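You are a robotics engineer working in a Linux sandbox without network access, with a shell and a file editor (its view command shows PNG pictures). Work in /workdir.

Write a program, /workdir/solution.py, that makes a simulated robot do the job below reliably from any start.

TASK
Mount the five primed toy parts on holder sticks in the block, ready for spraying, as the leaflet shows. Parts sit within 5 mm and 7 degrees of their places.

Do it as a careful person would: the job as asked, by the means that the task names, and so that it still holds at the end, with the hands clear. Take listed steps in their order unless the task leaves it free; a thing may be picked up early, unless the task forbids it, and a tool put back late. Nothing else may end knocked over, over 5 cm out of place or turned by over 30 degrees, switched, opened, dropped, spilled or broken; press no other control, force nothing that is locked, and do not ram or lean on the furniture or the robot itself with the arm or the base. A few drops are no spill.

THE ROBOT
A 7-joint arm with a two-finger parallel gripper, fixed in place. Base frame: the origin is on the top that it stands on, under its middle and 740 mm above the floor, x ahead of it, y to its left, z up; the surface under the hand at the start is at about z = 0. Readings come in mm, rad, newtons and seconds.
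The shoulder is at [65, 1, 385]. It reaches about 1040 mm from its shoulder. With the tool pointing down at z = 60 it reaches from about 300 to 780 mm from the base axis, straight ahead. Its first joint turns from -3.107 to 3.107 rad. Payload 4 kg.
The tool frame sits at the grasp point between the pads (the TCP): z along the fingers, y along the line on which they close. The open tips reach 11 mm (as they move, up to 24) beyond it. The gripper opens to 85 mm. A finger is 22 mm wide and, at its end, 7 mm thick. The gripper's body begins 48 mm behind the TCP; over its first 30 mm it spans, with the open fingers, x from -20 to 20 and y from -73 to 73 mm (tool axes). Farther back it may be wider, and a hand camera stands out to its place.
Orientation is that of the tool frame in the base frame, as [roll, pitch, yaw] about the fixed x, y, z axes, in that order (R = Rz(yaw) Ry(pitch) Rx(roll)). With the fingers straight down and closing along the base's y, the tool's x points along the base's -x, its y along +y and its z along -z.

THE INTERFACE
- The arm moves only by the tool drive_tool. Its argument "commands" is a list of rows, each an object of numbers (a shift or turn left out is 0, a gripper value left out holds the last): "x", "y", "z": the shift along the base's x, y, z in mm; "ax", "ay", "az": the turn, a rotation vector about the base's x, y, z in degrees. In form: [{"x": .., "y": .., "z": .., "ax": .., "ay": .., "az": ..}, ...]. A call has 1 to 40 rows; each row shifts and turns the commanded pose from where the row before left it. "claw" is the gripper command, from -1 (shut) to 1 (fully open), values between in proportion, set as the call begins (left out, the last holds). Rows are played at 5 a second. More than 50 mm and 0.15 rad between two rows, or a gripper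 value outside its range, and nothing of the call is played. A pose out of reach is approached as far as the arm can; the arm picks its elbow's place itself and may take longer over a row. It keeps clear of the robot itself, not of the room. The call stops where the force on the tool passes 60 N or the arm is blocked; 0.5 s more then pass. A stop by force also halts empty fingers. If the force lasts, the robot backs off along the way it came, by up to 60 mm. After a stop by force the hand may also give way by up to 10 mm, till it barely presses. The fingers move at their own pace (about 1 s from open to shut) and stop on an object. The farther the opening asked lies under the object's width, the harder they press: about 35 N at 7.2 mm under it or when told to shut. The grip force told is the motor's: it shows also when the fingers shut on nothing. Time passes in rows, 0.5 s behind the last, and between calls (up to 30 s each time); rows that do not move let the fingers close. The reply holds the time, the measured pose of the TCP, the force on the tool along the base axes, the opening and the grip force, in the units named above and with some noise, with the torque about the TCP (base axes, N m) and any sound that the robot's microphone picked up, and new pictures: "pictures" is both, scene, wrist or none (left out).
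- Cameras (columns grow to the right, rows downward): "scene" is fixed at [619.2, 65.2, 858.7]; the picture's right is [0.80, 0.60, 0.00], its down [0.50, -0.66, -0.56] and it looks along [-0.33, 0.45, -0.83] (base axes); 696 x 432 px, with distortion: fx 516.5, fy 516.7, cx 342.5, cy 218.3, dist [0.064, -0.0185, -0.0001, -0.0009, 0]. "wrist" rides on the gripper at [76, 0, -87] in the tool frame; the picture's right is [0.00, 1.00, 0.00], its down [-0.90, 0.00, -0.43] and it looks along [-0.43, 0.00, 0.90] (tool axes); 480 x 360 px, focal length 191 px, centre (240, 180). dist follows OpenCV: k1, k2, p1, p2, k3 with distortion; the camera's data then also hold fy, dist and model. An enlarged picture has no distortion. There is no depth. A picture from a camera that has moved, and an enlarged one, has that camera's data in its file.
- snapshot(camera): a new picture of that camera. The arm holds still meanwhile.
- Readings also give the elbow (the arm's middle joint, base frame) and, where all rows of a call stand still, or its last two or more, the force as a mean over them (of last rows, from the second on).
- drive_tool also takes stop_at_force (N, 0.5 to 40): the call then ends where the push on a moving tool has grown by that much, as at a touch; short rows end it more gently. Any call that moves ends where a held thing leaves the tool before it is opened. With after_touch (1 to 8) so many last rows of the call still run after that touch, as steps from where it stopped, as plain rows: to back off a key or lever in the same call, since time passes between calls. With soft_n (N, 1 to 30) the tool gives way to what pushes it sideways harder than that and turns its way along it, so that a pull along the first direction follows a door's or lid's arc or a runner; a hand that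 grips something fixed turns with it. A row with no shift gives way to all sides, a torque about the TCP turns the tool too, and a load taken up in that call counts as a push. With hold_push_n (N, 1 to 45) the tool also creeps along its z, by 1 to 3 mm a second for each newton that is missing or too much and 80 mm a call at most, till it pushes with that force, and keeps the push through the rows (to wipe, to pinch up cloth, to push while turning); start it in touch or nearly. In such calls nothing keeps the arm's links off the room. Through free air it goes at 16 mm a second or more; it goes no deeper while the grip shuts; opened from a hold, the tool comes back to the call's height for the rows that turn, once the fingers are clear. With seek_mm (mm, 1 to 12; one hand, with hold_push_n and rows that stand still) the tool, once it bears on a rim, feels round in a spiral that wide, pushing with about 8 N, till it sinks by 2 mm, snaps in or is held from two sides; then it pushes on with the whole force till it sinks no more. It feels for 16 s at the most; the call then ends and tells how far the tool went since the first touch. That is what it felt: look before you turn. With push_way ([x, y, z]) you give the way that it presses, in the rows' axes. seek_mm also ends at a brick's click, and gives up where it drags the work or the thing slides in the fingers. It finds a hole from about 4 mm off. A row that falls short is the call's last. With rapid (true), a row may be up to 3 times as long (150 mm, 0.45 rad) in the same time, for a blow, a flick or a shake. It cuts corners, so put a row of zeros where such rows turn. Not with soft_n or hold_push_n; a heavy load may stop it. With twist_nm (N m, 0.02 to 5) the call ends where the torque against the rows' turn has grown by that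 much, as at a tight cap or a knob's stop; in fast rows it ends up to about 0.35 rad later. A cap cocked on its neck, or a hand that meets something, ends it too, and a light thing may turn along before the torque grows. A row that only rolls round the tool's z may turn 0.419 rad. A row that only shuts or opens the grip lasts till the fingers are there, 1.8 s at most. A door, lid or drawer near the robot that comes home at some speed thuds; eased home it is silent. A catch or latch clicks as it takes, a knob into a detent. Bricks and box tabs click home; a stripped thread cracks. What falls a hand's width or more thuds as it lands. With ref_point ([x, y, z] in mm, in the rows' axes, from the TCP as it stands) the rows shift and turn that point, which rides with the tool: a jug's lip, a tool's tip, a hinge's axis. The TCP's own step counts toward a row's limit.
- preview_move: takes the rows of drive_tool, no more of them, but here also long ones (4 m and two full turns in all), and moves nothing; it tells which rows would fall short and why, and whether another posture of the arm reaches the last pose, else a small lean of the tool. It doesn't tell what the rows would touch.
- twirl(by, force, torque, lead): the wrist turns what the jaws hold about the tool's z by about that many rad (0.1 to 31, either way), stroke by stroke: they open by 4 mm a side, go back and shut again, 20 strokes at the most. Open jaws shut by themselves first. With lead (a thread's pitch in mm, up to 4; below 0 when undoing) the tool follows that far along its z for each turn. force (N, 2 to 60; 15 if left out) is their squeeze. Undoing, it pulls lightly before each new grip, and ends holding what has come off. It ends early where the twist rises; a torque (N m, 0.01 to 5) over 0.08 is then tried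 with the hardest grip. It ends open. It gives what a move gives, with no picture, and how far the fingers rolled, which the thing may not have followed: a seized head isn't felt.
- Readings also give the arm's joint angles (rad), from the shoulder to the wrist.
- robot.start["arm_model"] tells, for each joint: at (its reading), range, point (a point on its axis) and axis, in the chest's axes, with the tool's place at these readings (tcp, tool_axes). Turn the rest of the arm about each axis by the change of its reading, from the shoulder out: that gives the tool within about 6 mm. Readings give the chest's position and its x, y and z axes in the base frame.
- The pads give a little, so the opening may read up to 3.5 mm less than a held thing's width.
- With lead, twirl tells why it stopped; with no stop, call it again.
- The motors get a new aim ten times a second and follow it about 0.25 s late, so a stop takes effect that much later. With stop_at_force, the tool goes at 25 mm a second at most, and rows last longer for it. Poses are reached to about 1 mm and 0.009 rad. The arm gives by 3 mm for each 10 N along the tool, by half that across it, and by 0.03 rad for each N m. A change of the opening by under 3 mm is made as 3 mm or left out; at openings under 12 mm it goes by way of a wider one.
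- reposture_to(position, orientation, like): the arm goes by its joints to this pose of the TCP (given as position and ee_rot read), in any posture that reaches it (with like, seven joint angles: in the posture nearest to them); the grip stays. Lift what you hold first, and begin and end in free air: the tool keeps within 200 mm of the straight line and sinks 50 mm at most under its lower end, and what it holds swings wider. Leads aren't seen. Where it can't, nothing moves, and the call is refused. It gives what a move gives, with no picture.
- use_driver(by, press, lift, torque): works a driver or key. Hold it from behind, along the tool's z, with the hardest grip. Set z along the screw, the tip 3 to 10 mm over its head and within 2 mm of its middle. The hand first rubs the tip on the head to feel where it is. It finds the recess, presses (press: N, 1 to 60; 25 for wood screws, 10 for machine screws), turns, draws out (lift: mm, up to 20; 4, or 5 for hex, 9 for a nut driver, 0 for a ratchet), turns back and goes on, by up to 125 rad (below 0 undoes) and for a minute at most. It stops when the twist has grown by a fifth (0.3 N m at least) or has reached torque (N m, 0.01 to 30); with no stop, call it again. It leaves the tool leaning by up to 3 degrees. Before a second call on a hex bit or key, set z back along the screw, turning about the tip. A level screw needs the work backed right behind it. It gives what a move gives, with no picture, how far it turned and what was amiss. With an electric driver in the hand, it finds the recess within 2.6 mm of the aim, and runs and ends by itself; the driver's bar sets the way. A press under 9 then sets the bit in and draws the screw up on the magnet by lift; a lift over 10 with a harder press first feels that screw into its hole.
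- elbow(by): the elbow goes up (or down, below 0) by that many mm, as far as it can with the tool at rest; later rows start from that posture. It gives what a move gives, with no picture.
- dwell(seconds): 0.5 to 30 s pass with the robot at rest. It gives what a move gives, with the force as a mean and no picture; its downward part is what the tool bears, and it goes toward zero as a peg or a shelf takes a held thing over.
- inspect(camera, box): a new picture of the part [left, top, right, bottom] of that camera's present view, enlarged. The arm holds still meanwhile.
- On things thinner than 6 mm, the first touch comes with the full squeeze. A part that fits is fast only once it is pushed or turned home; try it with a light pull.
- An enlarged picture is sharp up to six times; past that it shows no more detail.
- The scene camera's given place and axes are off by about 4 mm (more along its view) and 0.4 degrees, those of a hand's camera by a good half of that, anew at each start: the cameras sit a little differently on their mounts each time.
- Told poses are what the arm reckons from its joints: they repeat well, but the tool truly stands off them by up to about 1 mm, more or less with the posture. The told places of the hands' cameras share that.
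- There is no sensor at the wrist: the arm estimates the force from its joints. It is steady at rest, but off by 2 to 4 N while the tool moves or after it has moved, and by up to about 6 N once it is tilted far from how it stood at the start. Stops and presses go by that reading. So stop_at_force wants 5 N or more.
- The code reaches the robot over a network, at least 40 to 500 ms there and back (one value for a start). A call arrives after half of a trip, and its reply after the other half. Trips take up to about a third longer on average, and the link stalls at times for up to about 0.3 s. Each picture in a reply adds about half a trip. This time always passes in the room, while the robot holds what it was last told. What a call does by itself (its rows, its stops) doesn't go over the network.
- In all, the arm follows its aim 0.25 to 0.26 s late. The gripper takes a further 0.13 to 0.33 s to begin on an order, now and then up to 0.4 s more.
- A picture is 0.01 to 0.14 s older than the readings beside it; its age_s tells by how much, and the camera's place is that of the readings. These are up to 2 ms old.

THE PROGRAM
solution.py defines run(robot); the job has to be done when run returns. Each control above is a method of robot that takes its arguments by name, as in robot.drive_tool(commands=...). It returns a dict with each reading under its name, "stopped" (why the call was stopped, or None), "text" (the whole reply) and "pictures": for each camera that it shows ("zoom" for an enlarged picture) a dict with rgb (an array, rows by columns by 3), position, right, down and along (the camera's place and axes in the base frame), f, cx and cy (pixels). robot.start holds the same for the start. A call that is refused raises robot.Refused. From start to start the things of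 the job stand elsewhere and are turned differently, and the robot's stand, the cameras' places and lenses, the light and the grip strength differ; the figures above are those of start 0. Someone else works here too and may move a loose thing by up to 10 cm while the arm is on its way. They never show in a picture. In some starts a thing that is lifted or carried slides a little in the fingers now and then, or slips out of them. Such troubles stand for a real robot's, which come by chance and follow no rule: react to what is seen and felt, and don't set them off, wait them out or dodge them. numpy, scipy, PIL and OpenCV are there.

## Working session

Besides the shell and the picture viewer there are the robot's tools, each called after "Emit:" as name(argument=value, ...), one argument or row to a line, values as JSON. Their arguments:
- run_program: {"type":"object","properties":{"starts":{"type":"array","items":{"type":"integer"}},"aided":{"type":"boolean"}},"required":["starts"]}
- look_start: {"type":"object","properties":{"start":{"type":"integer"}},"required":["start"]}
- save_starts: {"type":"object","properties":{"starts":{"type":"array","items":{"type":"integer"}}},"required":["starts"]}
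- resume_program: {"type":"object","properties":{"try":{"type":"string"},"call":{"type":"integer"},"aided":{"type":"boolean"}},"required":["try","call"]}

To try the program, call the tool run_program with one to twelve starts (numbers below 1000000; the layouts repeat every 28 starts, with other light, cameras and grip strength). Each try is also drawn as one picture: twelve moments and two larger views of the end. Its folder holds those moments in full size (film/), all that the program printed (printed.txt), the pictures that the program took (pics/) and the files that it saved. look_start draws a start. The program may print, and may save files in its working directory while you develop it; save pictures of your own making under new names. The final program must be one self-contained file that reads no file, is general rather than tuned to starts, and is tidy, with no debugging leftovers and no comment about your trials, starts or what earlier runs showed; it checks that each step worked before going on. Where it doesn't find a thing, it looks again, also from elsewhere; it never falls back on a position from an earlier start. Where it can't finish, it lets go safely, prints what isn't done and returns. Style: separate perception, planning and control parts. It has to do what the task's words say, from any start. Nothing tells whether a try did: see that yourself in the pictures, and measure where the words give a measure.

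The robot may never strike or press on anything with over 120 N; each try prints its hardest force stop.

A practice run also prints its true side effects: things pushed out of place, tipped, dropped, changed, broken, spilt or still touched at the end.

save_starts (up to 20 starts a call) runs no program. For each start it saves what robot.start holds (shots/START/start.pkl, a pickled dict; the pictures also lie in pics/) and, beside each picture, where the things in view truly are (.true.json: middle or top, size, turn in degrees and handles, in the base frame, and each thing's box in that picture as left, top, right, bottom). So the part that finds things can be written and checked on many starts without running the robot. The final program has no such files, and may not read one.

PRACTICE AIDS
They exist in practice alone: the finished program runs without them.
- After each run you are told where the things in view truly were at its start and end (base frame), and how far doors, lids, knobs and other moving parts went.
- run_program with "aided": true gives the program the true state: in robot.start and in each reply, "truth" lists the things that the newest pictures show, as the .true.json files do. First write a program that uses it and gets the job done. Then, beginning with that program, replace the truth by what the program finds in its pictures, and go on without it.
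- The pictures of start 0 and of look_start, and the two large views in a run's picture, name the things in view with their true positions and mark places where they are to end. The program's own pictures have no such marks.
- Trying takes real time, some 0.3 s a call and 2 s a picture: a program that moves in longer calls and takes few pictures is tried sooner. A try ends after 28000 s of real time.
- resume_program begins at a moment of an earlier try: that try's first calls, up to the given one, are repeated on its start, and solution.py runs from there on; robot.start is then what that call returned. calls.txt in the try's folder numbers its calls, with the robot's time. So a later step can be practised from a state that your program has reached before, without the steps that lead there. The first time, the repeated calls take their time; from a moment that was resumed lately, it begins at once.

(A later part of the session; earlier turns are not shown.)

```bash
cd /workdir; cat src/2_perception.py
```

```text
# ======================================================================================================================
# Perception
# ======================================================================================================================

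@dataclass(eq=False)
class Camera:
    name: str
    pose: np.ndarray = field(default_factory=lambda: np.eye(4))  # its true pose in the frame of the told one


class Lens:
    """A camera's projection at one moment, and the solids that may hide things from it."""

    def __init__(self, picture, camera, blinds=()):
        self.camera, self.blinds, self.range_map = camera, list(blinds), None
        self.told = pose_of(picture["position"], np.array([picture[k] for k in ("right", "down", "along")]).T)
        self.focal = np.array([picture["f"], picture.get("fy", picture["f"])])
        self.centre = np.array([picture["cx"], picture["cy"]]) - 0.5
        self.bend = picture.get("dist", (0, 0))[:2]
        self.size = np.array(picture["rgb"].shape[1::-1])

    @property
    def pose(self):
        return self.told @ self.camera.pose

    @property
    def eye(self):
        return place_of(self.pose)

    def project(self, points):
        local = (points - self.eye) @ self.pose[:3, :3]
        flat = np.clip(local[..., :2] / np.maximum(local[..., 2:], 1), -2, 2)
        square = np.minimum(dot(flat, flat), 1)[..., None]
        return flat * (1 + square * (self.bend[0] + square * self.bend[1])) * self.focal + self.centre

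    def pixel_size(self, points):
        return np.maximum((points - self.eye) @ axis_of(self.pose), 1) / self.focal[0]

    def frames(self, pixels, margin=2):
        x, y = np.moveaxis(pixels, -1, 0)
        return (x > margin) & (y > margin) & (x < self.size[0] - 1 - margin) & (y < self.size[1] - 1 - margin)

    def add_blinds(self, boxes):
        self.blinds, self.range_map = self.blinds + boxes, None

    def free_range(self, rays):
        return np.min([np.full(rays.shape[:-1], 1e4)] + [blind.entry(self.eye, rays) for blind in self.blinds], 0)

    def sees(self, points, balls=()):
        """Whether points are in the picture, and hidden neither by the blinds nor by the balls."""
        pixels, distance = self.project(points), np.sqrt(dot(points - self.eye, points - self.eye))
        if distance.size > 2000:
            if self.range_map is None:
                flat = (np.moveaxis(np.mgrid[2:self.size[0]:4, 2:self.size[1]:4], 0, -1) - self.centre) / self.focal
                self.range_map = self.free_range(unit(np.insert(flat, 2, 1, -1) @ self.pose[:3, :3].T))
            cells = np.clip(pixels.astype(int) // 4, 0, np.subtract(self.range_map.shape, 1))
            return self.frames(pixels) & (self.range_map[cells[..., 0], cells[..., 1]] > distance - 5)
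        rays = (points - self.eye) / distance[..., None]
        seen = self.frames(pixels) & (self.free_range(rays) > distance - 1)
        if len(balls):
            offsets = balls[:, :3] - self.eye
            along = rays @ offsets.T
            inside = balls[:, 3] ** 2 - dot(offsets, offsets) + along ** 2
            seen &= ~((inside > 0) & (along > 0) & (along - np.sqrt(abs(inside)) < distance[..., None])).any(-1)
        return seen


class View(Lens):
    """A picture, as brightness and two hues whose steps don't depend on the exposure."""
    OPPONENTS = np.array([[0.2, 0.3, 0.1], [1.5, -1.5, 0], [0.5, 0.5, -1]], np.float32).T

    def __init__(self, picture, camera, blinds=()):
        super().__init__(picture, camera, blinds)
        self.colour = np.log(picture["rgb"].astype(np.float32) + 25) @ self.OPPONENTS
        self.smooth = cv2.GaussianBlur(self.colour, (0, 0), 0.8)
        self.edge_maps = {}

    @staticmethod
    def sample(image, pixels):
        flat = pixels.reshape(-1, 2).astype(np.float32)
        rows = np.resize(flat, (len(flat) // 1024 + 1, 1024, 2))
        values = cv2.remap(image, rows, None, cv2.INTER_LINEAR, borderMode=cv2.BORDER_REPLICATE)
        return values.reshape(-1, image.shape[2])[:len(flat)].reshape(pixels.shape[:-1] + image.shape[2:])

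    def colour_at(self, points):
        return self.sample(self.smooth, self.project(points))

    def edge_map(self, blur):
        """The edges' directions as doubled angles, spread by about that many pixels; faint edges count less."""
        step = int(np.clip(np.round(2 * np.log2(blur)), 0, 8))
        if step not in self.edge_maps:
            blur = 2 ** (step / 2)
            smooth = cv2.GaussianBlur(self.colour, (0, 0), 0.7 + 0.2 * blur)
            gx, gy = (cv2.Sobel(smooth, -1, *order, scale=1 / 8) for order in ((1, 0), (0, 1)))
            tensor = np.dstack([dot(gx, gx) - dot(gy, gy), 2 * dot(gx, gy), dot(gx, gx) + dot(gy, gy)])
            tensor = cv2.GaussianBlur(tensor, (0, 0), blur)
            self.edge_maps[step] = tensor[..., :2] / (tensor[..., 2:] + 4e-4 / blur)
        return self.edge_maps[step]

    def agreement(self, points, tangents, slack):
        """From -1 to 1: whether the picture has an edge of that direction within some mm of each point."""
        pixels = self.project(points)
        x, y = np.moveaxis(unit(np.cross(points - self.eye, tangents) @ self.pose[:3, :2]), -1, 0)
        edges = self.sample(self.edge_map(slack / np.median(self.pixel_size(points.reshape(-1, 3)[::17]))), pixels)
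        return edges[..., 0] * (x * x - y * y) + edges[..., 1] * 2 * x * y

    def across(self, points, tangents):
        return unit(np.cross(points - self.eye, tangents))

    def edge_offsets(self, points, tangents, reach):
        """How far across its tangent the likeliest edge lies from each point, and how clear that edge is (0 to 1)."""
        pixel, normals = self.pixel_size(points)[:, None], self.across(points, tangents)
        reach = np.maximum(reach, 2.0 * pixel)
        steps = np.linspace(-1, 1, 2 * int(min(np.median(reach / pixel), 30) * 1.5) + 5) * (reach + pixel)
        lines = points[:, None] + normals[:, None] * steps[..., None]
        colours = np.mean([self.colour_at(lines + (tangents * pixel * side)[:, None]) for side in (-1.2, 0, 1.2)], 0)
        pitch = steps[:, 1:2] - steps[:, :1]
        slope = np.linalg.norm(np.gradient(colours, axis=1), axis=-1) * pixel / pitch
        before, here, after = slope[:, :-2], slope[:, 1:-1], slope[:, 2:]
        peaks = np.where((here >= before) & (here > after), here, 0)
        best = np.arange(len(points)), (np.sqrt(peaks) * np.exp(-(steps[:, 1:-1] / reach) ** 2)).argmax(1)
        between = 0.5 * (after - before)[best] / np.maximum((2 * here - before - after)[best], 1e-9)
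        clarity = peaks[best] ** 2 / (peaks[best] ** 2 + 6e-4)
        return steps[:, 1:-1][best] + np.clip(between, -1, 1) * pitch[:, 0], clarity


@lru_cache(maxsize=None)
def lathe_surface(kind):
    """A net of points and normals over a turned thing. Sharp corners get a fan of normals."""
    corners = np.vstack([[0, 0], kind.profile, [0, kind.length]])
    sides = np.diff(corners, axis=0)
    slopes = np.arctan2(-sides[:, 0], sides[:, 1])
    bends = np.r_[0, np.diff(slopes), 0]
    rounded = np.where(abs(bends) < np.radians(25), bends / 2, 0)
    rows = []
    for i, side in enumerate(sides):
        begin, end = slopes[i] - rounded[i], slopes[i] + rounded[i + 1]
        rows += [[*corners[i] + side * t, begin + (end - begin) * t]
                 for t in np.linspace(0, 1, int(np.linalg.norm(side) / 3) + 2)]
    radius, height, slope = np.array(rows).T[:, :, None, None]
    spokes = circle(1, 0, 24)[0]
    return radius * spokes + height * UP, np.cos(slope) * spokes + np.sin(slope) * UP


def lathe_outline(kind, eye):
    """Points and tangents of a turned thing's silhouette and marks, seen from a place in its frame."""
    points, normals = lathe_surface(kind)
    net = np.concatenate([points, normals, dot(normals, eye - points)[..., None]], -1)
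    found = []
    for a, b in ((net[:-1], net[1:]), (net, np.roll(net, 1, 1))):
        turning = a[..., 6] * b[..., 6] < 0
        a, b = a[turning], b[turning]
        found.append(a + (b - a) * a[:, 6:] / (a[:, 6:] - b[:, 6:]))
    found = np.vstack(found)
    edges = [(found[:, :3], unit(np.cross(found[:, 3:6], found[:, :3] - eye)))]
    edges += [circle(r, h * UP, 12) for r, h, way in kind.marks if way * unit(eye - h * UP)[2] > 0.25]
    points, tangents = map(np.vstack, zip(*edges))
    towards = points[:, None] + unit(eye - points)[:, None] * np.geomspace(1, kind.length, 24)[:, None]
    hidden = np.hypot(towards[..., 0], towards[..., 1]) < kind.radius_at(towards[..., 2]) - 0.4
    points, tangents = points[~hidden.any(1)], tangents[~hidden.any(1)]
    spaced = np.unique(np.round(unit(points - eye) * np.linalg.norm(eye) / 1.5), axis=0, return_index=True)[1]
    return points[spaced], tangents[spaced]


def slab_outline(kind, eye):
    """Points and tangents of a slab's edges and holes, seen from a place in its frame."""
    solid = kind.solid
    ends, eye = np.array([solid.low, solid.high]), carried(inverse(solid.frame), [eye])[0]
    facing = np.array([eye < ends[0], eye > ends[1]])
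    edges = [circle(HOLE_RADIUS, hole, 10) for hole in kind.holes]
    for (along, a, b), i, j in product(((0, 1, 2), (1, 0, 2), (2, 0, 1)), (0, 1), (0, 1)):
        if (b == 2 and j == 1) if kind.top_only else (facing[i, a] or facing[j, b]):
            count = int((ends[1, along] - ends[0, along]) ** 0.7 / 3) + 1
            points = np.zeros((count, 3))
            points[:, along] = np.linspace(*ends[:, along], 2 * count + 1)[1::2]
            points[:, a], points[:, b] = ends[i, a], ends[j, b]
            edges.append((points, np.tile(np.eye(3)[along], (count, 1))))
    points, tangents = map(np.vstack, zip(*edges))
    return carried(solid.frame, points), tangents @ solid.frame[:3, :3].T


def outline(kind, pose, lens):
    """Points and tangents of the edges that a thing in that pose shows to a camera."""
    trace = lathe_outline if isinstance(kind, Lathe) else slab_outline
    points, tangents = trace(kind, carried(inverse(pose), [lens.eye])[0])
    return carried(pose, points), tangents @ pose[:3, :3].T


def seen_outline(thing, lens, others=()):
    """The part of a thing's outline that isn't hidden, also by other things, and its share of the whole."""
    points, tangents = outline(thing.kind, thing.pose, lens)
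    seen = lens.sees(points, balls_of(t for t in others if t is not thing))
    return points[seen], tangents[seen], seen.mean()


def match_of(thing, views, others=(), slack=0.6):
    """How well the pictures bear out a thing's outline (up to 1), and how many whole views of it they add up to."""
    total = shown = 0.0
    for view in views:
        points, tangents, share = seen_outline(thing, view, others)
        if share:
            offset, _ = view.edge_offsets(points, tangents, 2 * slack)
            nearness = np.exp(-(offset / np.hypot(slack, 0.7 * view.pixel_size(points))) ** 2)
            total, shown = total + share * (view.agreement(points, tangents, slack) * nearness).mean(), shown + share
    return total / max(shown, 0.2), shown


def sweep(kind, poses, shifts, views, slack, keep=1):
    """The best matches among all the poses, each shifted in all the ways."""
    total, shown = np.zeros((2, len(poses), len(shifts)))
    for view, (i, pose) in product(views, enumerate(poses)):
        framed = np.flatnonzero(view.frames(view.project(Thing(kind, pose).middle + shifts), margin=-150))
        if len(framed):
            points, tangents = outline(kind, pose, view)
            points = points + shifts[framed, None]
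            seen = view.sees(points)
            total[i, framed] += (view.agreement(points, tangents, slack) * seen).mean(1)
            shown[i, framed] += seen.mean(1)
    scores = total / (shown + 0.5)
    best = np.unravel_index(np.argsort(-scores, axis=None)[:keep], scores.shape)
    return [Thing(kind, shifted(poses[i], shifts[j]), scores[i, j]) for i, j in zip(*best)]


def grid(reach, pitch, heights=(0,)):
    """Level shifts within a square."""
    x, y = (np.arange(-(r // pitch), r // pitch + 1) * pitch for r in np.broadcast_to(reach, 2))
    return np.array(list(product(x, y, heights)), float)


@dataclass
class Play:
    """How far a fit may plausibly shift (mm) and turn (degrees) a thing or a camera, along and about given axes."""
    shift: tuple
    rotation: tuple
    axes: np.ndarray = field(default_factory=lambda: np.eye(3))

    @property
    def basis(self):
        return np.kron(np.eye(2), self.axes) * np.r_[self.shift, np.radians(self.rotation)]


ON_THE_LEVEL = Play((15, 15, 0), (0, 0, 10))
LEANING = Play((15, 15, 1), (2, 2, 10))
FIXED = Play((0, 0, 0), (0, 0, 0))
LEAFLET_PLAY = Play((15, 15, 3), (1, 1, 10))
SCENE_CAMERA_PLAY = Play((4, 4, 10), (0.4, 0.4, 0.4))
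HAND_CAMERA_PLAY = Play((2.5, 2.5, 3.5), (0.3, 0.3, 0.3))


def fit(plays, views, reaches, others=()):
    """Moves things and cameras, each within its play, till the things' outlines lie on the pictures' edges. Light and
    blur make a stick look a trifle thicker or thinner in each view, so that isn't taken for its distance."""
    bodies = list(plays)
    things = [b for b in bodies if isinstance(b, Thing)]
    sightings = list(product(views, things))
    spent = np.zeros(6 * len(bodies) + len(sightings))
    for reach in reaches:
        slopes, offsets, weights = [], [], []
        for own_column, (view, thing) in zip(np.eye(len(sightings)), sightings):
            points, tangents, share = seen_outline(thing, view, others)
            if not share:
                continue
            normals, pixel = view.across(points, tangents), view.pixel_size(points)
            offset, clarity = view.edge_offsets(points, tangents, reach)
            slope = np.zeros((len(points), len(bodies), 6))
            twist = np.c_[normals, np.cross(points - thing.middle, normals)]
            slope[:, bodies.index(thing)] = twist @ plays[thing].basis
            if view.camera in plays:
                twist = np.c_[normals, np.cross(points - view.eye, normals)] @ np.kron(np.eye(2), view.pose[:3, :3])
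                slope[:, bodies.index(view.camera)] = -twist @ plays[view.camera].basis
            swell = np.outer(pixel, own_column) * (thing.kind in STICKS)
            noise = np.hypot(0.25 + 0.25 * reach, 0.5 * pixel)
            slopes.append(np.c_[slope.reshape(len(points), -1), swell] / noise[:, None])
            offsets.append(offset / noise)
            weights.append(clarity * min(1, 30 / len(points)))
        if not slopes:
            break
        slopes, offsets, weights = map(np.concatenate, (slopes, offsets, weights))
        step = np.zeros_like(spent)
        for width in (4, 2, 1.2, 0.8):
            weighted = slopes.T * (weights / (1 + ((offsets - slopes @ step) / width) ** 2) ** 2)
            step = np.linalg.solve(weighted @ slopes + np.eye(len(step)), weighted @ offsets - spent)
        step = step[:6 * len(bodies)]
        spent[:len(step)] += step
        for body, move in zip(bodies, step.reshape(-1, 6)):
< truncated lines 286-486 >
...iew.sees(spots).all():
            brightness = view.colour_at(spots)[:, 0]
            votes.append(np.clip((np.median(brightness[1:]) - brightness[0]) / 0.1 - 1, -1, 1))
    return np.mean(votes) if votes else 0.0


def identify_part(middle, views, world, kinds=PARTS, white=0.0, others=()):
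    """The kind and the pose that best explain a ball at a place: upright unless the pictures say otherwise."""
    tilts = np.concatenate([all_round(20) @ pitched(np.radians(tilt)) for tilt in (35, 70, 100, 125)])
    options = []
    for kind in kinds:
        colour = white if kind is BODY else -white
        upright = sweep(kind, [pose_of(middle * [1, 1, 0] + UP * world.floor_at(middle))], grid(6, 2), views, 1.5)[0]
        fit({upright: Play((5, 5, 0.7), (0, 0, 0))}, views, (4, 2, 1), others)
        options.append((upright.match + colour + 0.06, upright))
        if upright.match < 0.7:
            poses = pose_of(middle - tilts[:, :, 2] * (kind.waist + 1), tilts)
            guesses = best_of_each_tilt(sweep(kind, poses, grid(2.5, 2.5, (-2.5, 0, 2.5)), views, 1.5, keep=40))
            for guess in sorted(guesses, key=lambda g: -g.match - 0.1 * socket_darkness(g, views))[:3]:
                fit({guess: free_play(guess, 5, 20)}, views, (5, 3, 2, 1), others)
                if degrees_between(axis_of(guess.pose), UP) > 12:
                    options.append((guess.match + colour + 0.1 * socket_darkness(guess, views), guess))
    part = max(options, key=lambda option: option[0])[1]
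    return retilted(part, views, others) if degrees_between(axis_of(part.pose), UP) > 12 else part


def cork_spots(views, world, known):
    """Places on the board and the table round it that are as red as a cork, and aren't yet explained."""
    spots = carried(world.board.pose, grid((560, 240), 3))
    spots[:, 2] = world.floor_at(spots) + 11
    spots = spots[(world.block.solid.distance(spots) > 12) & (world.leaflet.solid.distance(spots) > 6)]
    for ball in balls_of(known):
        spots = spots[np.linalg.norm(spots - ball[:3], axis=1) > ball[3] + 3]
    redness = np.clip(tints(spots, views, world.board)[..., 1], 0, 0.3)
    redness = np.nansum(redness, 0) / (np.isfinite(redness).sum(0) + 0.3)
    spots, redness, found = spots[redness > 0.08], redness[redness > 0.08], []
    while len(spots) and len(found) < 10:
        best = max(KDTree(spots).query_ball_point(spots, 8), key=lambda near: redness[near].sum())
        if redness[best].sum() < 1.2:
            break
        found.append(np.average(spots[best], 0, redness[best]))
        far = np.linalg.norm(spots - found[-1], axis=1) > 18
        spots, redness = spots[far], redness[far]
    return found


def on_axis(thing, heights):
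    return carried(thing.pose, np.outer(heights, UP))


def rod_contrast(stick, heights, views):
    """The colour of a stick's rod at some heights, less the colour beside it."""
    points, steps = on_axis(stick, heights), [np.zeros(3)]
    for view in views:
        aside = 8 * view.across(points, axis_of(stick.pose))
        step = view.colour_at(points) - (view.colour_at(points + aside) + view.colour_at(points - aside)) / 2
        steps += list(step[view.sees(points)])
    return np.median(steps, 0)


def is_stick_coloured(stick, views, board):
    """Whether a stick's cork is redder than the board, and its rod isn't."""
    cork, rod = (tints(on_axis(stick, stick.kind.length - depths), views, board)[..., 1]
                 for depths in (np.arange(4, 15, 2), np.arange(34, 64, 3)))
    return 2 * (cork > 0.1).sum() > (cork <= 0.1).sum() and (rod < 0.07).sum() > (rod >= 0.07).sum()


def likeliest(sticks, world, others):
    """The best match, though not one that is sunk into its floor or into other things."""
    def merit(stick):
        balls = stick.balls()
        sunk = (world.floor_at(balls[:, :3]) + balls[:, 3] - balls[:, 2])[[0, -3]].max()
        return stick.match - 0.05 * max(sunk - 1.5, 0) - overlaps(stick, others)

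    return max(sticks, key=merit)


def fitted(things, views, others):
    for thing in things:
        fit({thing: free_play(thing, 4, 3)}, views, (3, 2, 1.5, 1), others)
    return things


def resloped(stick, views, world, others):
    """A lying stick with its slope searched anew: it may lie flat on its floor, or with either end on something."""
    kind, axis = stick.kind, axis_of(stick.pose)
    cork = on_axis(stick, [kind.length - 11])[0]
    rotations = yawed(np.arctan2(axis[1], axis[0]) + np.radians(range(-8, 9, 2))) @ pitched(kind.lying_tilt)
    axes = rotations[:, :, 2]
    feet = (cork - axes * (kind.length - 11)) * [1, 1, 0] + np.outer(world.floor_at(cork) + kind.depth_under(axes), UP)
    guesses = sweep(kind, pose_of(feet, rotations), grid(8, 2), views, 1.2, keep=2)
    best_fit(guesses, views, (3, 2, 1), others=others)
    if max(guess.match for guess in guesses + [stick]) < 0.42:
        poses = turned_about(stick.pose, cork, np.radians(grid((24, 8), 4)[:, :2]) @ [unit(np.cross(axis, UP)), UP])
        guesses += fitted(sweep(kind, poses, grid(6, 3, range(-6, 13, 3)), views, 1.5, keep=3), views, others)
    best = likeliest(guesses, world, others)
    return likeliest([Thing(kind, best.pose, best.match - 0.03, best.shown), stick], world, others)


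def identify_stick(cork, views, world, others):
    """A lying stick with its cork at a place, as a long and as a short one, with a bonus for the likelier."""
    def lying(kind, rotations):
        return pose_of(cork - rotations[:, :, 2] * (kind.length - 11), rotations)

    rough = sweep(SHORT, lying(SHORT, all_round(5) @ pitched(np.pi / 2)), grid(3, 3), views, 2.5)[0]
    turns = np.concatenate([yawed(np.radians([-3, 0, 3])) @ rough.pose[:3, :3] @ pitched(dip) for dip in (0, -0.06)])
    long, short = fitted([sweep(kind, lying(kind, turns), grid(4, 2, (-2, 0, 2)), views, 1.2)[0] for kind in STICKS],
                         views, others)
    if short.match < 0.38 or overlaps(short, others):
        turns = np.concatenate([all_round(5) @ pitched(np.radians(tilt)) for tilt in range(72, 109, 9)])
        guesses = sweep(SHORT, lying(SHORT, turns), grid(8, 4, range(-4, 17, 5)), views, 2, keep=30)
        short = likeliest([short] + fitted(best_of_each_tilt(guesses)[:6], views, others), world, others)
    short = resloped(short, views, world, others)
    lengthened = Thing(LONG, short.pose @ pose_of(UP * (SHORT.length - LONG.length)))
    long = likeliest([long] + fitted([lengthened], views, others), world, others)
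    bonus = 0.3 * longness(long, short, views)
    return [(long, bonus), (short, -bonus)]


def longness(long, short, views):
    """Of two guesses for one stick: above zero if its rod goes on to the long one's end, else below."""
    heights = np.arange(4, 32, 3)
    end, rest = (rod_contrast(long, heights + begin, views) for begin in (0, LONG.length - SHORT.length + 16))
    goes_on = np.clip(end @ rest / (rest @ rest + 1e-6), 0, 1)
    return np.clip(goes_on - 0.5 + 2 * (long.match / max(short.match, 0.1) - 0.88), -0.7, 0.7)


def sticks_at_block(kind, views, world, others):
    """The best matches for a stick that lies on the block or leans on it."""
    block, guesses = world.block, []
    places = carried(block.pose, grid((210, 150), 4)) * [1, 1, 0]
    floors, distances = world.floor_at(places), block.solid.distance(places + UP * (BLOCK_TOP - 10))
    for tilt in [kind.lying_tilt] + [np.radians(90 + way * slope) for way in (-1, 1) for slope in range(21, 66, 6)]:
        beside = (floors < BLOCK_TOP) & (distances < 50 * abs(np.tan(tilt)) + 10)
        near = (floors == BLOCK_TOP) if tilt == kind.lying_tilt else beside
        for rotation in all_round(6) @ pitched(tilt):
            axis = rotation[:, 2]
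            pose = pose_of(-axis * [1, 1, 0] * kind.length * (axis[2] < 0) + UP * kind.depth_under(axis), rotation)
            shifts, balls = places[near] + np.outer(floors[near], UP), Thing(kind, pose).balls()[::2]
            gaps = (block.solid.distance(balls[:, :3] + shifts[:, None]) - balls[:, 3]).min(1)
            guesses += sweep(kind, [pose], shifts[abs(gaps) < 2.5], views, 2.5)
    guesses = sorted(guesses, key=lambda guess: -guess.match)[:24]
    for guess in guesses:
        fit({guess: free_play(guess, 4, 4)}, views, (4, 3, 2, 1), others)
    return spaced([guess for guess in guesses if guess.shown > 0.8], 20)


def caught_at_seat(seated, views, others):
    """The best match for a thing that has fallen onto its seat. The higher up it has stuck, the more it may lean."""
    kind, guesses = seated.kind, []
    depth, pitch = (HOLE_DEPTH, 2) if kind in STICKS else (CORK_LENGTH, 6)
    mouth = on_axis(seated, [depth])[0]
    for lift in np.arange(0, depth - 2, 3):
        tilts = np.radians(grid(30 * pitch / (depth - lift), pitch))
        guesses += sweep(kind, turned_about(shifted(seated.pose, UP * lift), mouth, tilts), grid(2, 2), views, 1.5)
    guesses = fitted(sorted(guesses, key=lambda guess: -guess.match)[:3], views, others)
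    return max(guesses, key=lambda guess: guess.evidence)


def find_rack(board, sticks):
    """The rack's frame in the board's: with x towards the far end, and with the lanes where the sticks lie."""
    along, across, _ = carried(inverse(board.pose), [stick.middle for stick in sticks]).T
    aside = np.median((across + LANE / 2) % LANE - LANE / 2)
    return pose_of((0, aside, 0), yawed(np.pi * (np.median(along) > 0)))


def racked(thing, views, world, others):
    """A stick that lies in a lane of the rack, fitted anew as the saddles hold it. Any other thing stays as it is."""
    if thing.kind in PARTS or world.rack is None:
        return thing
    rack = world.board.pose @ world.rack
    lane = round(carried(inverse(rack), [thing.middle])[0, 1] / LANE)
    bedded = Thing(thing.kind, rack @ pose_of((RACK_END, lane * LANE, RACK_HEIGHT), pitched(-np.pi / 2)))
    if not is_near(thing, bedded, 9, 7):
        return thing
    others = [other for other in others if other is not thing]
    fit({bedded: Play((3, 2, 0.3), (0, 0, 1), rack[:3, :3])}, views, (4, 2, 1.5, 1), others)
    return bedded if bedded.match > 0.78 * thing.match else thing


def follow(thing, views, others=()):
    """A thing found again within a few mm of where it was."""
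    guesses = [Thing(thing.kind, thing.pose), sweep(thing.kind, [thing.pose], grid(6, 2), views, 1.2)[0]]
    best_fit(guesses, views, (3, 2, 1, 0.7), free_play(thing, 2, 1.5), [t for t in others if t is not thing])
    return max(guesses, key=lambda guess: guess.evidence)


def held_play(tool, scale=1.0, may_turn=True):
    """A held thing slides between the pads and turns about the closing line, and hardly otherwise."""
    return Play((2 * scale, 0.8, 2 * scale), (1, 2 * scale * may_turn, 1), tool[:3, :3])


def shows_tilt(view, thing):
    """Whether a view can tell a held thing's slight turn from the cameras' errors. A stick's cork alone can't."""
    heights = seen_outline(thing, view)[0] @ axis_of(thing.pose)
    return thing.kind in PARTS or (len(heights) > 0 and np.ptp(heights) > CORK_LENGTH + 10)


def slid_guesses(thing, tool, views, angles, across):
    """The best matches for a held thing that has turned between the pads by one of the angles, and slid."""
    kind, axis, closing, guesses = thing.kind, axis_of(thing.pose), tool[:3, 1], []
    pivot = place_of(thing.pose) + axis * dot(place_of(tool) + axis_of(tool) * 10 - place_of(thing.pose), axis)
    for pose in turned_about(thing.pose, pivot, np.outer(np.radians(angles), closing)):
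        plane = np.array([axis_of(pose), unit(np.cross(closing, axis_of(pose))), closing])
        shifts = grid((78 if kind in STICKS else 12, across), 3) @ plane
        shifts = shifts[can_be_held(kind, inverse(tool) @ shifted(pose, shifts))]
        guesses += sweep(kind, [pose], shifts, views, 1.5, keep=3)
    return sorted(guesses, key=lambda guess: -guess.match)


def without(view, sticks):
    """A view less the patches where the sticks show: a small copy of each is put right before the camera."""
    veiled = copy(view)
    veiled.add_blinds([box((-0.1, 0.1), (-0.1, 0.1), (0, stick.kind.length / 100),
                           shifted(stick.pose, 0.99 * (view.eye - place_of(stick.pose)))) for stick in sticks])
    return veiled


def is_mix_up(guess, stick, views, others):
    """Whether a new guess at a held stick owes its lead to other sticks, or has one of the pictures against it."""
    views = [without(view, [other for other in others if other.kind in STICKS]) for view in views]
    gains = [evidence_for(guess, [view]) - evidence_for(stick, [view]) for view in views]
    return sum(gains) < 0.02 or min(gains) < -0.07


def find_held(thing, tool, views, others):
    """A held thing found again. It counts as having slid or turned only if that explains the pictures much better."""
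    kind, may_turn = thing.kind, shows_tilt(views[1], thing)
    best = unmoved = best_fit([Thing(kind, thing.pose)], views, (3, 2, 1, 0.7), held_play(tool, 1, may_turn))
    to_beat = evidence_for(best, views) + 0.06
    aside = 0 if kind in STICKS and may_turn else 6
    for angles, across, enough in ([0], aside, 0.4), (range(-48, 49, 6), 9, 0.25), (range(-120, 121, 4), 18, 0.0):
        for guess in slid_guesses(thing, tool, views, angles, across)[:3 + across // 3]:
            fit({guess: held_play(tool, 2, may_turn or any(angles))}, views, (4, 2, 1, 0.7))
            evidence = evidence_for(guess, views)
            if (evidence > to_beat and is_borne_out(guess, views, 0.25)
                    and can_be_held(kind, inverse(tool) @ guess.pose)
                    and (kind in PARTS or not is_mix_up(guess, unmoved, views, others))):
                best, to_beat = guess, evidence
        if kind in PARTS:
            best = retilted(best, views)
            to_beat = evidence_for(best, views) + 0.12
        if min(clear_matches(best, views).values(), default=1) > enough:
            break
    return best


def clear_matches(thing, views):
    """A thing's match in each view that shows a fair part of it, also by the measure of the best view."""
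    looks = {view: match_of(thing, [view]) for view in views}
    fair = max([0.1] + [0.25 * shown for _, shown in looks.values()])
    return {view: match for view, (match, shown) in looks.items() if shown >= fair}


def is_refuted(thing, views):
    """Whether a view has a thing neither in its place nor a trifle aside."""
    return any(match < 0.17 and seen_alone(thing, view).match < 0.45
               for view, match in clear_matches(thing, views).items())


def is_borne_out(thing, views, least):
    return min(clear_matches(thing, views).values(), default=0) > least


def has_gone(thing, views, others):
    """Whether a camera looks at a thing's place and none sees it there."""
    looks = [match_of(thing, [view], others, slack=1.5) for view in views]
    return any(shown > 0.75 for _, shown in looks) and not any(match > 0.25 for match, _ in looks)
```

```bash
cd /workdir; python3 - <<'E'
import cv2,numpy as np
ims=[cv2.imread(f'runs/065_start248/{n}.jpg') for n in ('o012_identify_part','o018_gone','o048_identify_part','o061_identify_part','o063_identify_part')]
print([i.shape for i in ims])
W=1400
ims=[cv2.resize(i,(W,int(i.shape[0]*W/i.shape[1]))) if i.shape[1]>W else np.pad(i,((0,0),(0,W-i.shape[1]),(0,0))) for i in ims]
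cv2.imwrite('my/a.png',np.vstack(ims))
E
sed -n 286,486p src/2_perception.py
```

```text
[(720, 1731, 3), (360, 1154, 3), (360, 1154, 3), (720, 1731, 3), (720, 1731, 3)]
            shift, rotation = np.split(plays[body].basis @ move, 2)
            if isinstance(body, Camera):
                body.pose = body.pose @ pose_of(shift, turn(rotation))
            else:
                body.pose = pose_of(body.middle + shift, turn(rotation)) @ shifted(body.pose, -body.middle)
    for thing in things:
        thing.match, thing.shown = match_of(thing, views, others)


def best_fit(guesses, views, reaches, play=ON_THE_LEVEL, others=()):
    for guess in guesses:
        fit({guess: play}, views, reaches, others)
    return max(guesses, key=lambda thing: thing.match)


def all_round(pitch, span=360):
    return yawed(np.radians(np.arange(0, span, pitch)))


def spaced(things, gap):
    """The best matches that keep a gap between them."""
    kept = []
    for thing in sorted(things, key=lambda t: -t.match):
        if all(np.linalg.norm(thing.middle - other.middle) > gap for other in kept):
            kept.append(thing)
    return kept


def free_play(thing, shift, degrees):
    """The play of a turned thing that may shift and tilt in any way."""
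    return Play((shift,) * 3, (degrees, degrees, 0), thing.pose[:3, :3])


def mark_match(kind, poses, views):
    """How clearly the circles on a turned thing's end faces show, summed over the views, for each of the poses."""
    total = np.zeros(len(poses))
    for view, (radius, height, way) in product(views, kind.marks):
        points, tangents = circle(radius, height * UP, 16)
        points, tangents = carried(poses, points), tangents @ np.swapaxes(poses[:, :3, :3], 1, 2)
        facing = np.interp(way * dot(unit(view.eye - points.mean(1)), axis_of(poses)), (0.3, 0.9), (0, 1))
        total += facing * (view.agreement(points, tangents, 0.5) * view.sees(points)).mean(1)
    return total


def evidence_for(thing, views, others=()):
    """What speaks for a turned thing's pose. Its marks are faint, so they count apart from its silhouette."""
    match, shown = match_of(Thing(thing.kind.unmarked, thing.pose), views, others)
    return shown * (match - 0.2) + 0.4 * mark_match(thing.kind, thing.pose[None], views)[0]


def seen_alone(thing, view, others=()):
    """A thing where one view sees it. That may be a place of its own, as the cameras differ a bit."""
    seen = Thing(thing.kind, thing.pose)
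    fit({seen: Play((2, 2, 2), (0, 0, 0))}, [view], (2, 1, 0.7), others)
    return seen


def evidence_for_tilt(part, views, others):
    return sum(evidence_for(seen_alone(part, view, others), [view], others) for view in views)


def turned_about(pose, pivot, vectors):
    return pose_of(pivot, turn(vectors)) @ shifted(pose, -pivot)


def best_of_each_tilt(guesses):
    return sorted({axis_of(g.pose).tobytes(): g for g in reversed(guesses)}.values(), key=lambda g: -g.match)


def retilted(part, views, others=()):
    """A part with its tilt searched anew. It is nearly a ball, so a fit alone may come to rest at a wrong tilt."""
    kind, centre, nudges = part.kind, part.middle + axis_of(part.pose), np.vstack([np.zeros(3), np.eye(3), -np.eye(3)])
    coarse, fine = (turned_about(part.pose, centre, np.radians(grid(30, pitch)) @ part.pose[:3, :3].T)
                    for pitch in (5, 1))
    poses = [guess.pose for guess in best_of_each_tilt(sweep(kind.unmarked, coarse, nudges, views, 0.8, keep=60))[:3]]
    poses += [fine[mark_match(kind, fine, [view]).argmax()] for view in views]
    guesses = [Thing(kind, pose) for pose in poses]
    for guess in guesses:
        fit({guess: free_play(guess, 2, 5)}, views, (2, 1.5, 1, 0.7), others)
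    return max([part] + guesses, key=lambda guess: evidence_for_tilt(guess, views, others) + 0.1 * (guess is part))


def find_board(views):
    """The board is sought where it is in front of the arm and within its reach."""
    places = grid(900, 25)
    places = places[(places[:, 0] > 100) & (abs(np.linalg.norm(places, axis=1) - 560) < 280)]
    guesses = sweep(BOARD, pose_of(UP * BOARD_TOP, all_round(4, 180)), places, views, 12, keep=10)
    best_fit(guesses, views, (25, 15, 8, 4, 2), Play((15, 15, 3), (0.3, 0.3, 10)))
    return max(guesses, key=lambda guess: guess.evidence)


def refound_board(board, views):
    """The board found again within some cm, and not mistaken for the table's edge beside it."""
    poses = board.pose @ pose_of(rotation=yawed(np.radians(np.arange(-4, 5))))
    return best_fit(sweep(BOARD, poses, grid(72, 4), views, 3, keep=4), views, (5, 3, 2))


def tints(spots, views, board):
    """How the colour at each spot differs from the board's, in each view; not a number where it is hidden."""
    wood, steps = carried(board.pose, grid((320, 130), 20)), []
    for view in views:
        seen = view.sees(wood)
        step = view.colour_at(spots) - np.median(view.colour_at(wood[seen] if seen.any() else wood), 0)
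        steps.append(np.where(view.sees(spots)[..., None] & (seen.sum() > 20), step, np.nan))
    return np.array(steps)


def find_block(views, board, former=None):
    """The block is redder than the board. It is taken to have turned by less than a right angle since it was seen."""
    places = carried(board.pose, grid((380, 200), 8, [BLOCK_TOP - BOARD_TOP]))
    redness = tints(places[:, None] + grid(24, 12), views, board)[..., 1]
    red_share = (redness > 0.09).sum((0, 2)) / (np.isfinite(redness).sum((0, 2)) + 5)
    turns = all_round(6)
    if former:
        turns = turns[turns[:, :, 0] @ former.pose[:3, 0] > 0]
    reddest = places[np.argsort(-red_share)[:400]]
    guesses = spaced(sweep(BLOCK, pose_of(rotation=turns), reddest, views, 4, keep=30), 15)[:3]
    if not former:
        guesses += [Thing(BLOCK, guess.pose @ HALF_TURN) for guess in guesses]
    return best_fit(guesses, views, (12, 8, 4, 2, 1))


def apparent_shift(block, view):
    """How far from its place one view alone sees the block."""
    seen = sweep(BLOCK, [block.pose], grid(30, 2), [view], 3)[0]
    fit({seen: Play((5, 5, 5), (0, 0, 2))}, [view], (6, 4, 2, 1))
    return seen.middle - block.middle


def shift_camera(view, apparent):
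    """Moves a view's camera so that what it saw shifted by that much is seen in its place."""
    view.camera.pose = view.camera.pose @ pose_of(-apparent @ view.pose[:3, :3])


def calibrate_hand_camera(block, views):
    """Fits the hand camera's mount, and the block that it returns, to views from several sides. Each of them sees the
    block shifted by as much as the camera is off, and those shifts give the fit its start."""
    camera, shifts = views[0].camera, [apparent_shift(block, view) for view in views] + [np.zeros(3)]
    slopes = [np.c_[np.eye(3)[:, :2], -view.pose[:3, :3]] for view in views] + [0.2 * np.eye(5)[2:]]
    moves = np.linalg.lstsq(np.vstack(slopes), np.concatenate(shifts), rcond=None)[0]
    block, camera.pose = Thing(BLOCK, shifted(block.pose, [*moves[:2], 0])), camera.pose @ pose_of(moves[2:])
    fit({block: ON_THE_LEVEL, camera: HAND_CAMERA_PLAY}, views, (6, 4, 3, 2))
    block = best_fit([block, Thing(BLOCK, block.pose @ HALF_TURN)], views, (2, 1))
    fit({block: ON_THE_LEVEL, camera: HAND_CAMERA_PLAY}, views, (2, 1, 1, 0.7))
    return block


def calibrate_scene_camera(world, wide, close):
    """Fits the scene camera's mount to a wide view of the board and a close one of the block, whose place is known."""
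    shift_camera(close, apparent_shift(world.block, close))
    fit({world.block: FIXED, close.camera: SCENE_CAMERA_PLAY}, [close], (5, 3, 2))
    fit({world.block: FIXED, world.board: Play((2, 2, 0), (0, 0, 0.3)), close.camera: SCENE_CAMERA_PLAY}, [wide, close],
        (8, 5, 3, 2, 1, 1))


def find_leaflet(views, board):
    """The leaflet is a sheet that faces the first view, paler than the board and not darker."""
    def merits(things):
        face = carried(LEAFLET.solid.frame, grid((200, 140), 40) + [0, 148, 0])
        steps = tints(carried(np.array([t.pose for t in things]), face), views, board)
        paper = ((steps[..., 0] > -0.08) & (steps[..., 2] < -0.2)).sum((0, 2))
        return paper / (np.isfinite(steps[..., 0]).sum((0, 2)) + 10) + [t.match for t in things]

    turns = all_round(4)
    turns = turns[turns[:, :, 1] @ unit((board.middle - views[0].eye) * [1, 1, 0]) > 0.1]
    guesses = sweep(LEAFLET, pose_of(board.middle * [1, 1, 0], turns), grid(510, 15), views, 8, keep=200)
    guesses = [guesses[i] for i in np.argsort(-merits(guesses))[:10]]
    best_fit(guesses, views, (15, 10, 6, 4, 2), LEAFLET_PLAY)
    return guesses[merits(guesses).argmax()]


def round_spots(views, world, known):
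    """Places on the board and the table round it that hold a pale ball of a part's size, and aren't yet explained."""
    spots = []
    for tile in carried(world.board.pose, grid((480, 160), 160)):
        places = tile + grid(80, 5) @ world.board.pose[:3, :3].T
        places[:, 2] = world.floor_at(places) - 3
        spots += sweep(BALL, [pose_of(tile)], places - tile, views, 2.5, keep=40)
    spots = [s for s in spots if min(slab.solid.distance(s.middle) for slab in (world.block, world.leaflet)) > 12
             and all(np.linalg.norm(s.middle - thing.middle) > 25 for thing in known if thing.kind in PARTS)]
    spots = [s for s in spaced(spots, 30)[:12] if s.match > 0.25]
    for spot in spots:
        fit({spot: Play((5, 5, 5), (0, 0, 0))}, views, (5, 3), known)
    return [s.middle for s in spots if whiteness(s.middle, views, world.board) is not None]


def whiteness(middle, views, board):
    """Above zero for the bodies' warm white, below it for the heads' grey, None if any view sees another colour."""
    steps = tints(middle + grid(6, 6) + UP * 5, views, board)
    pale, coloured = steps[..., 2] < -0.18, steps[..., 2] >= -0.18
    if pale.sum() < 5 or coloured.mean(1).max() > 0.85:
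        return None
    brightness, _, yellow = np.median(steps[pale], 0)
    return float(np.clip(brightness - 0.06 + 3 * (yellow + 0.365), -0.1, 0.1))


def socket_darkness(part, views):
    """From -1 to 1: whether a part's socket, where it faces a camera, looks darker than the foot round it."""
    spots, votes = carried(part.pose, np.vstack([[0, 0, 0], circle(10.5, 0, 6)[0]])), []
    for view in views:
        if dot(unit(spots[0] - view.eye), axis_of(part.pose)) > 0.3 and view.sees(spots).all():
```

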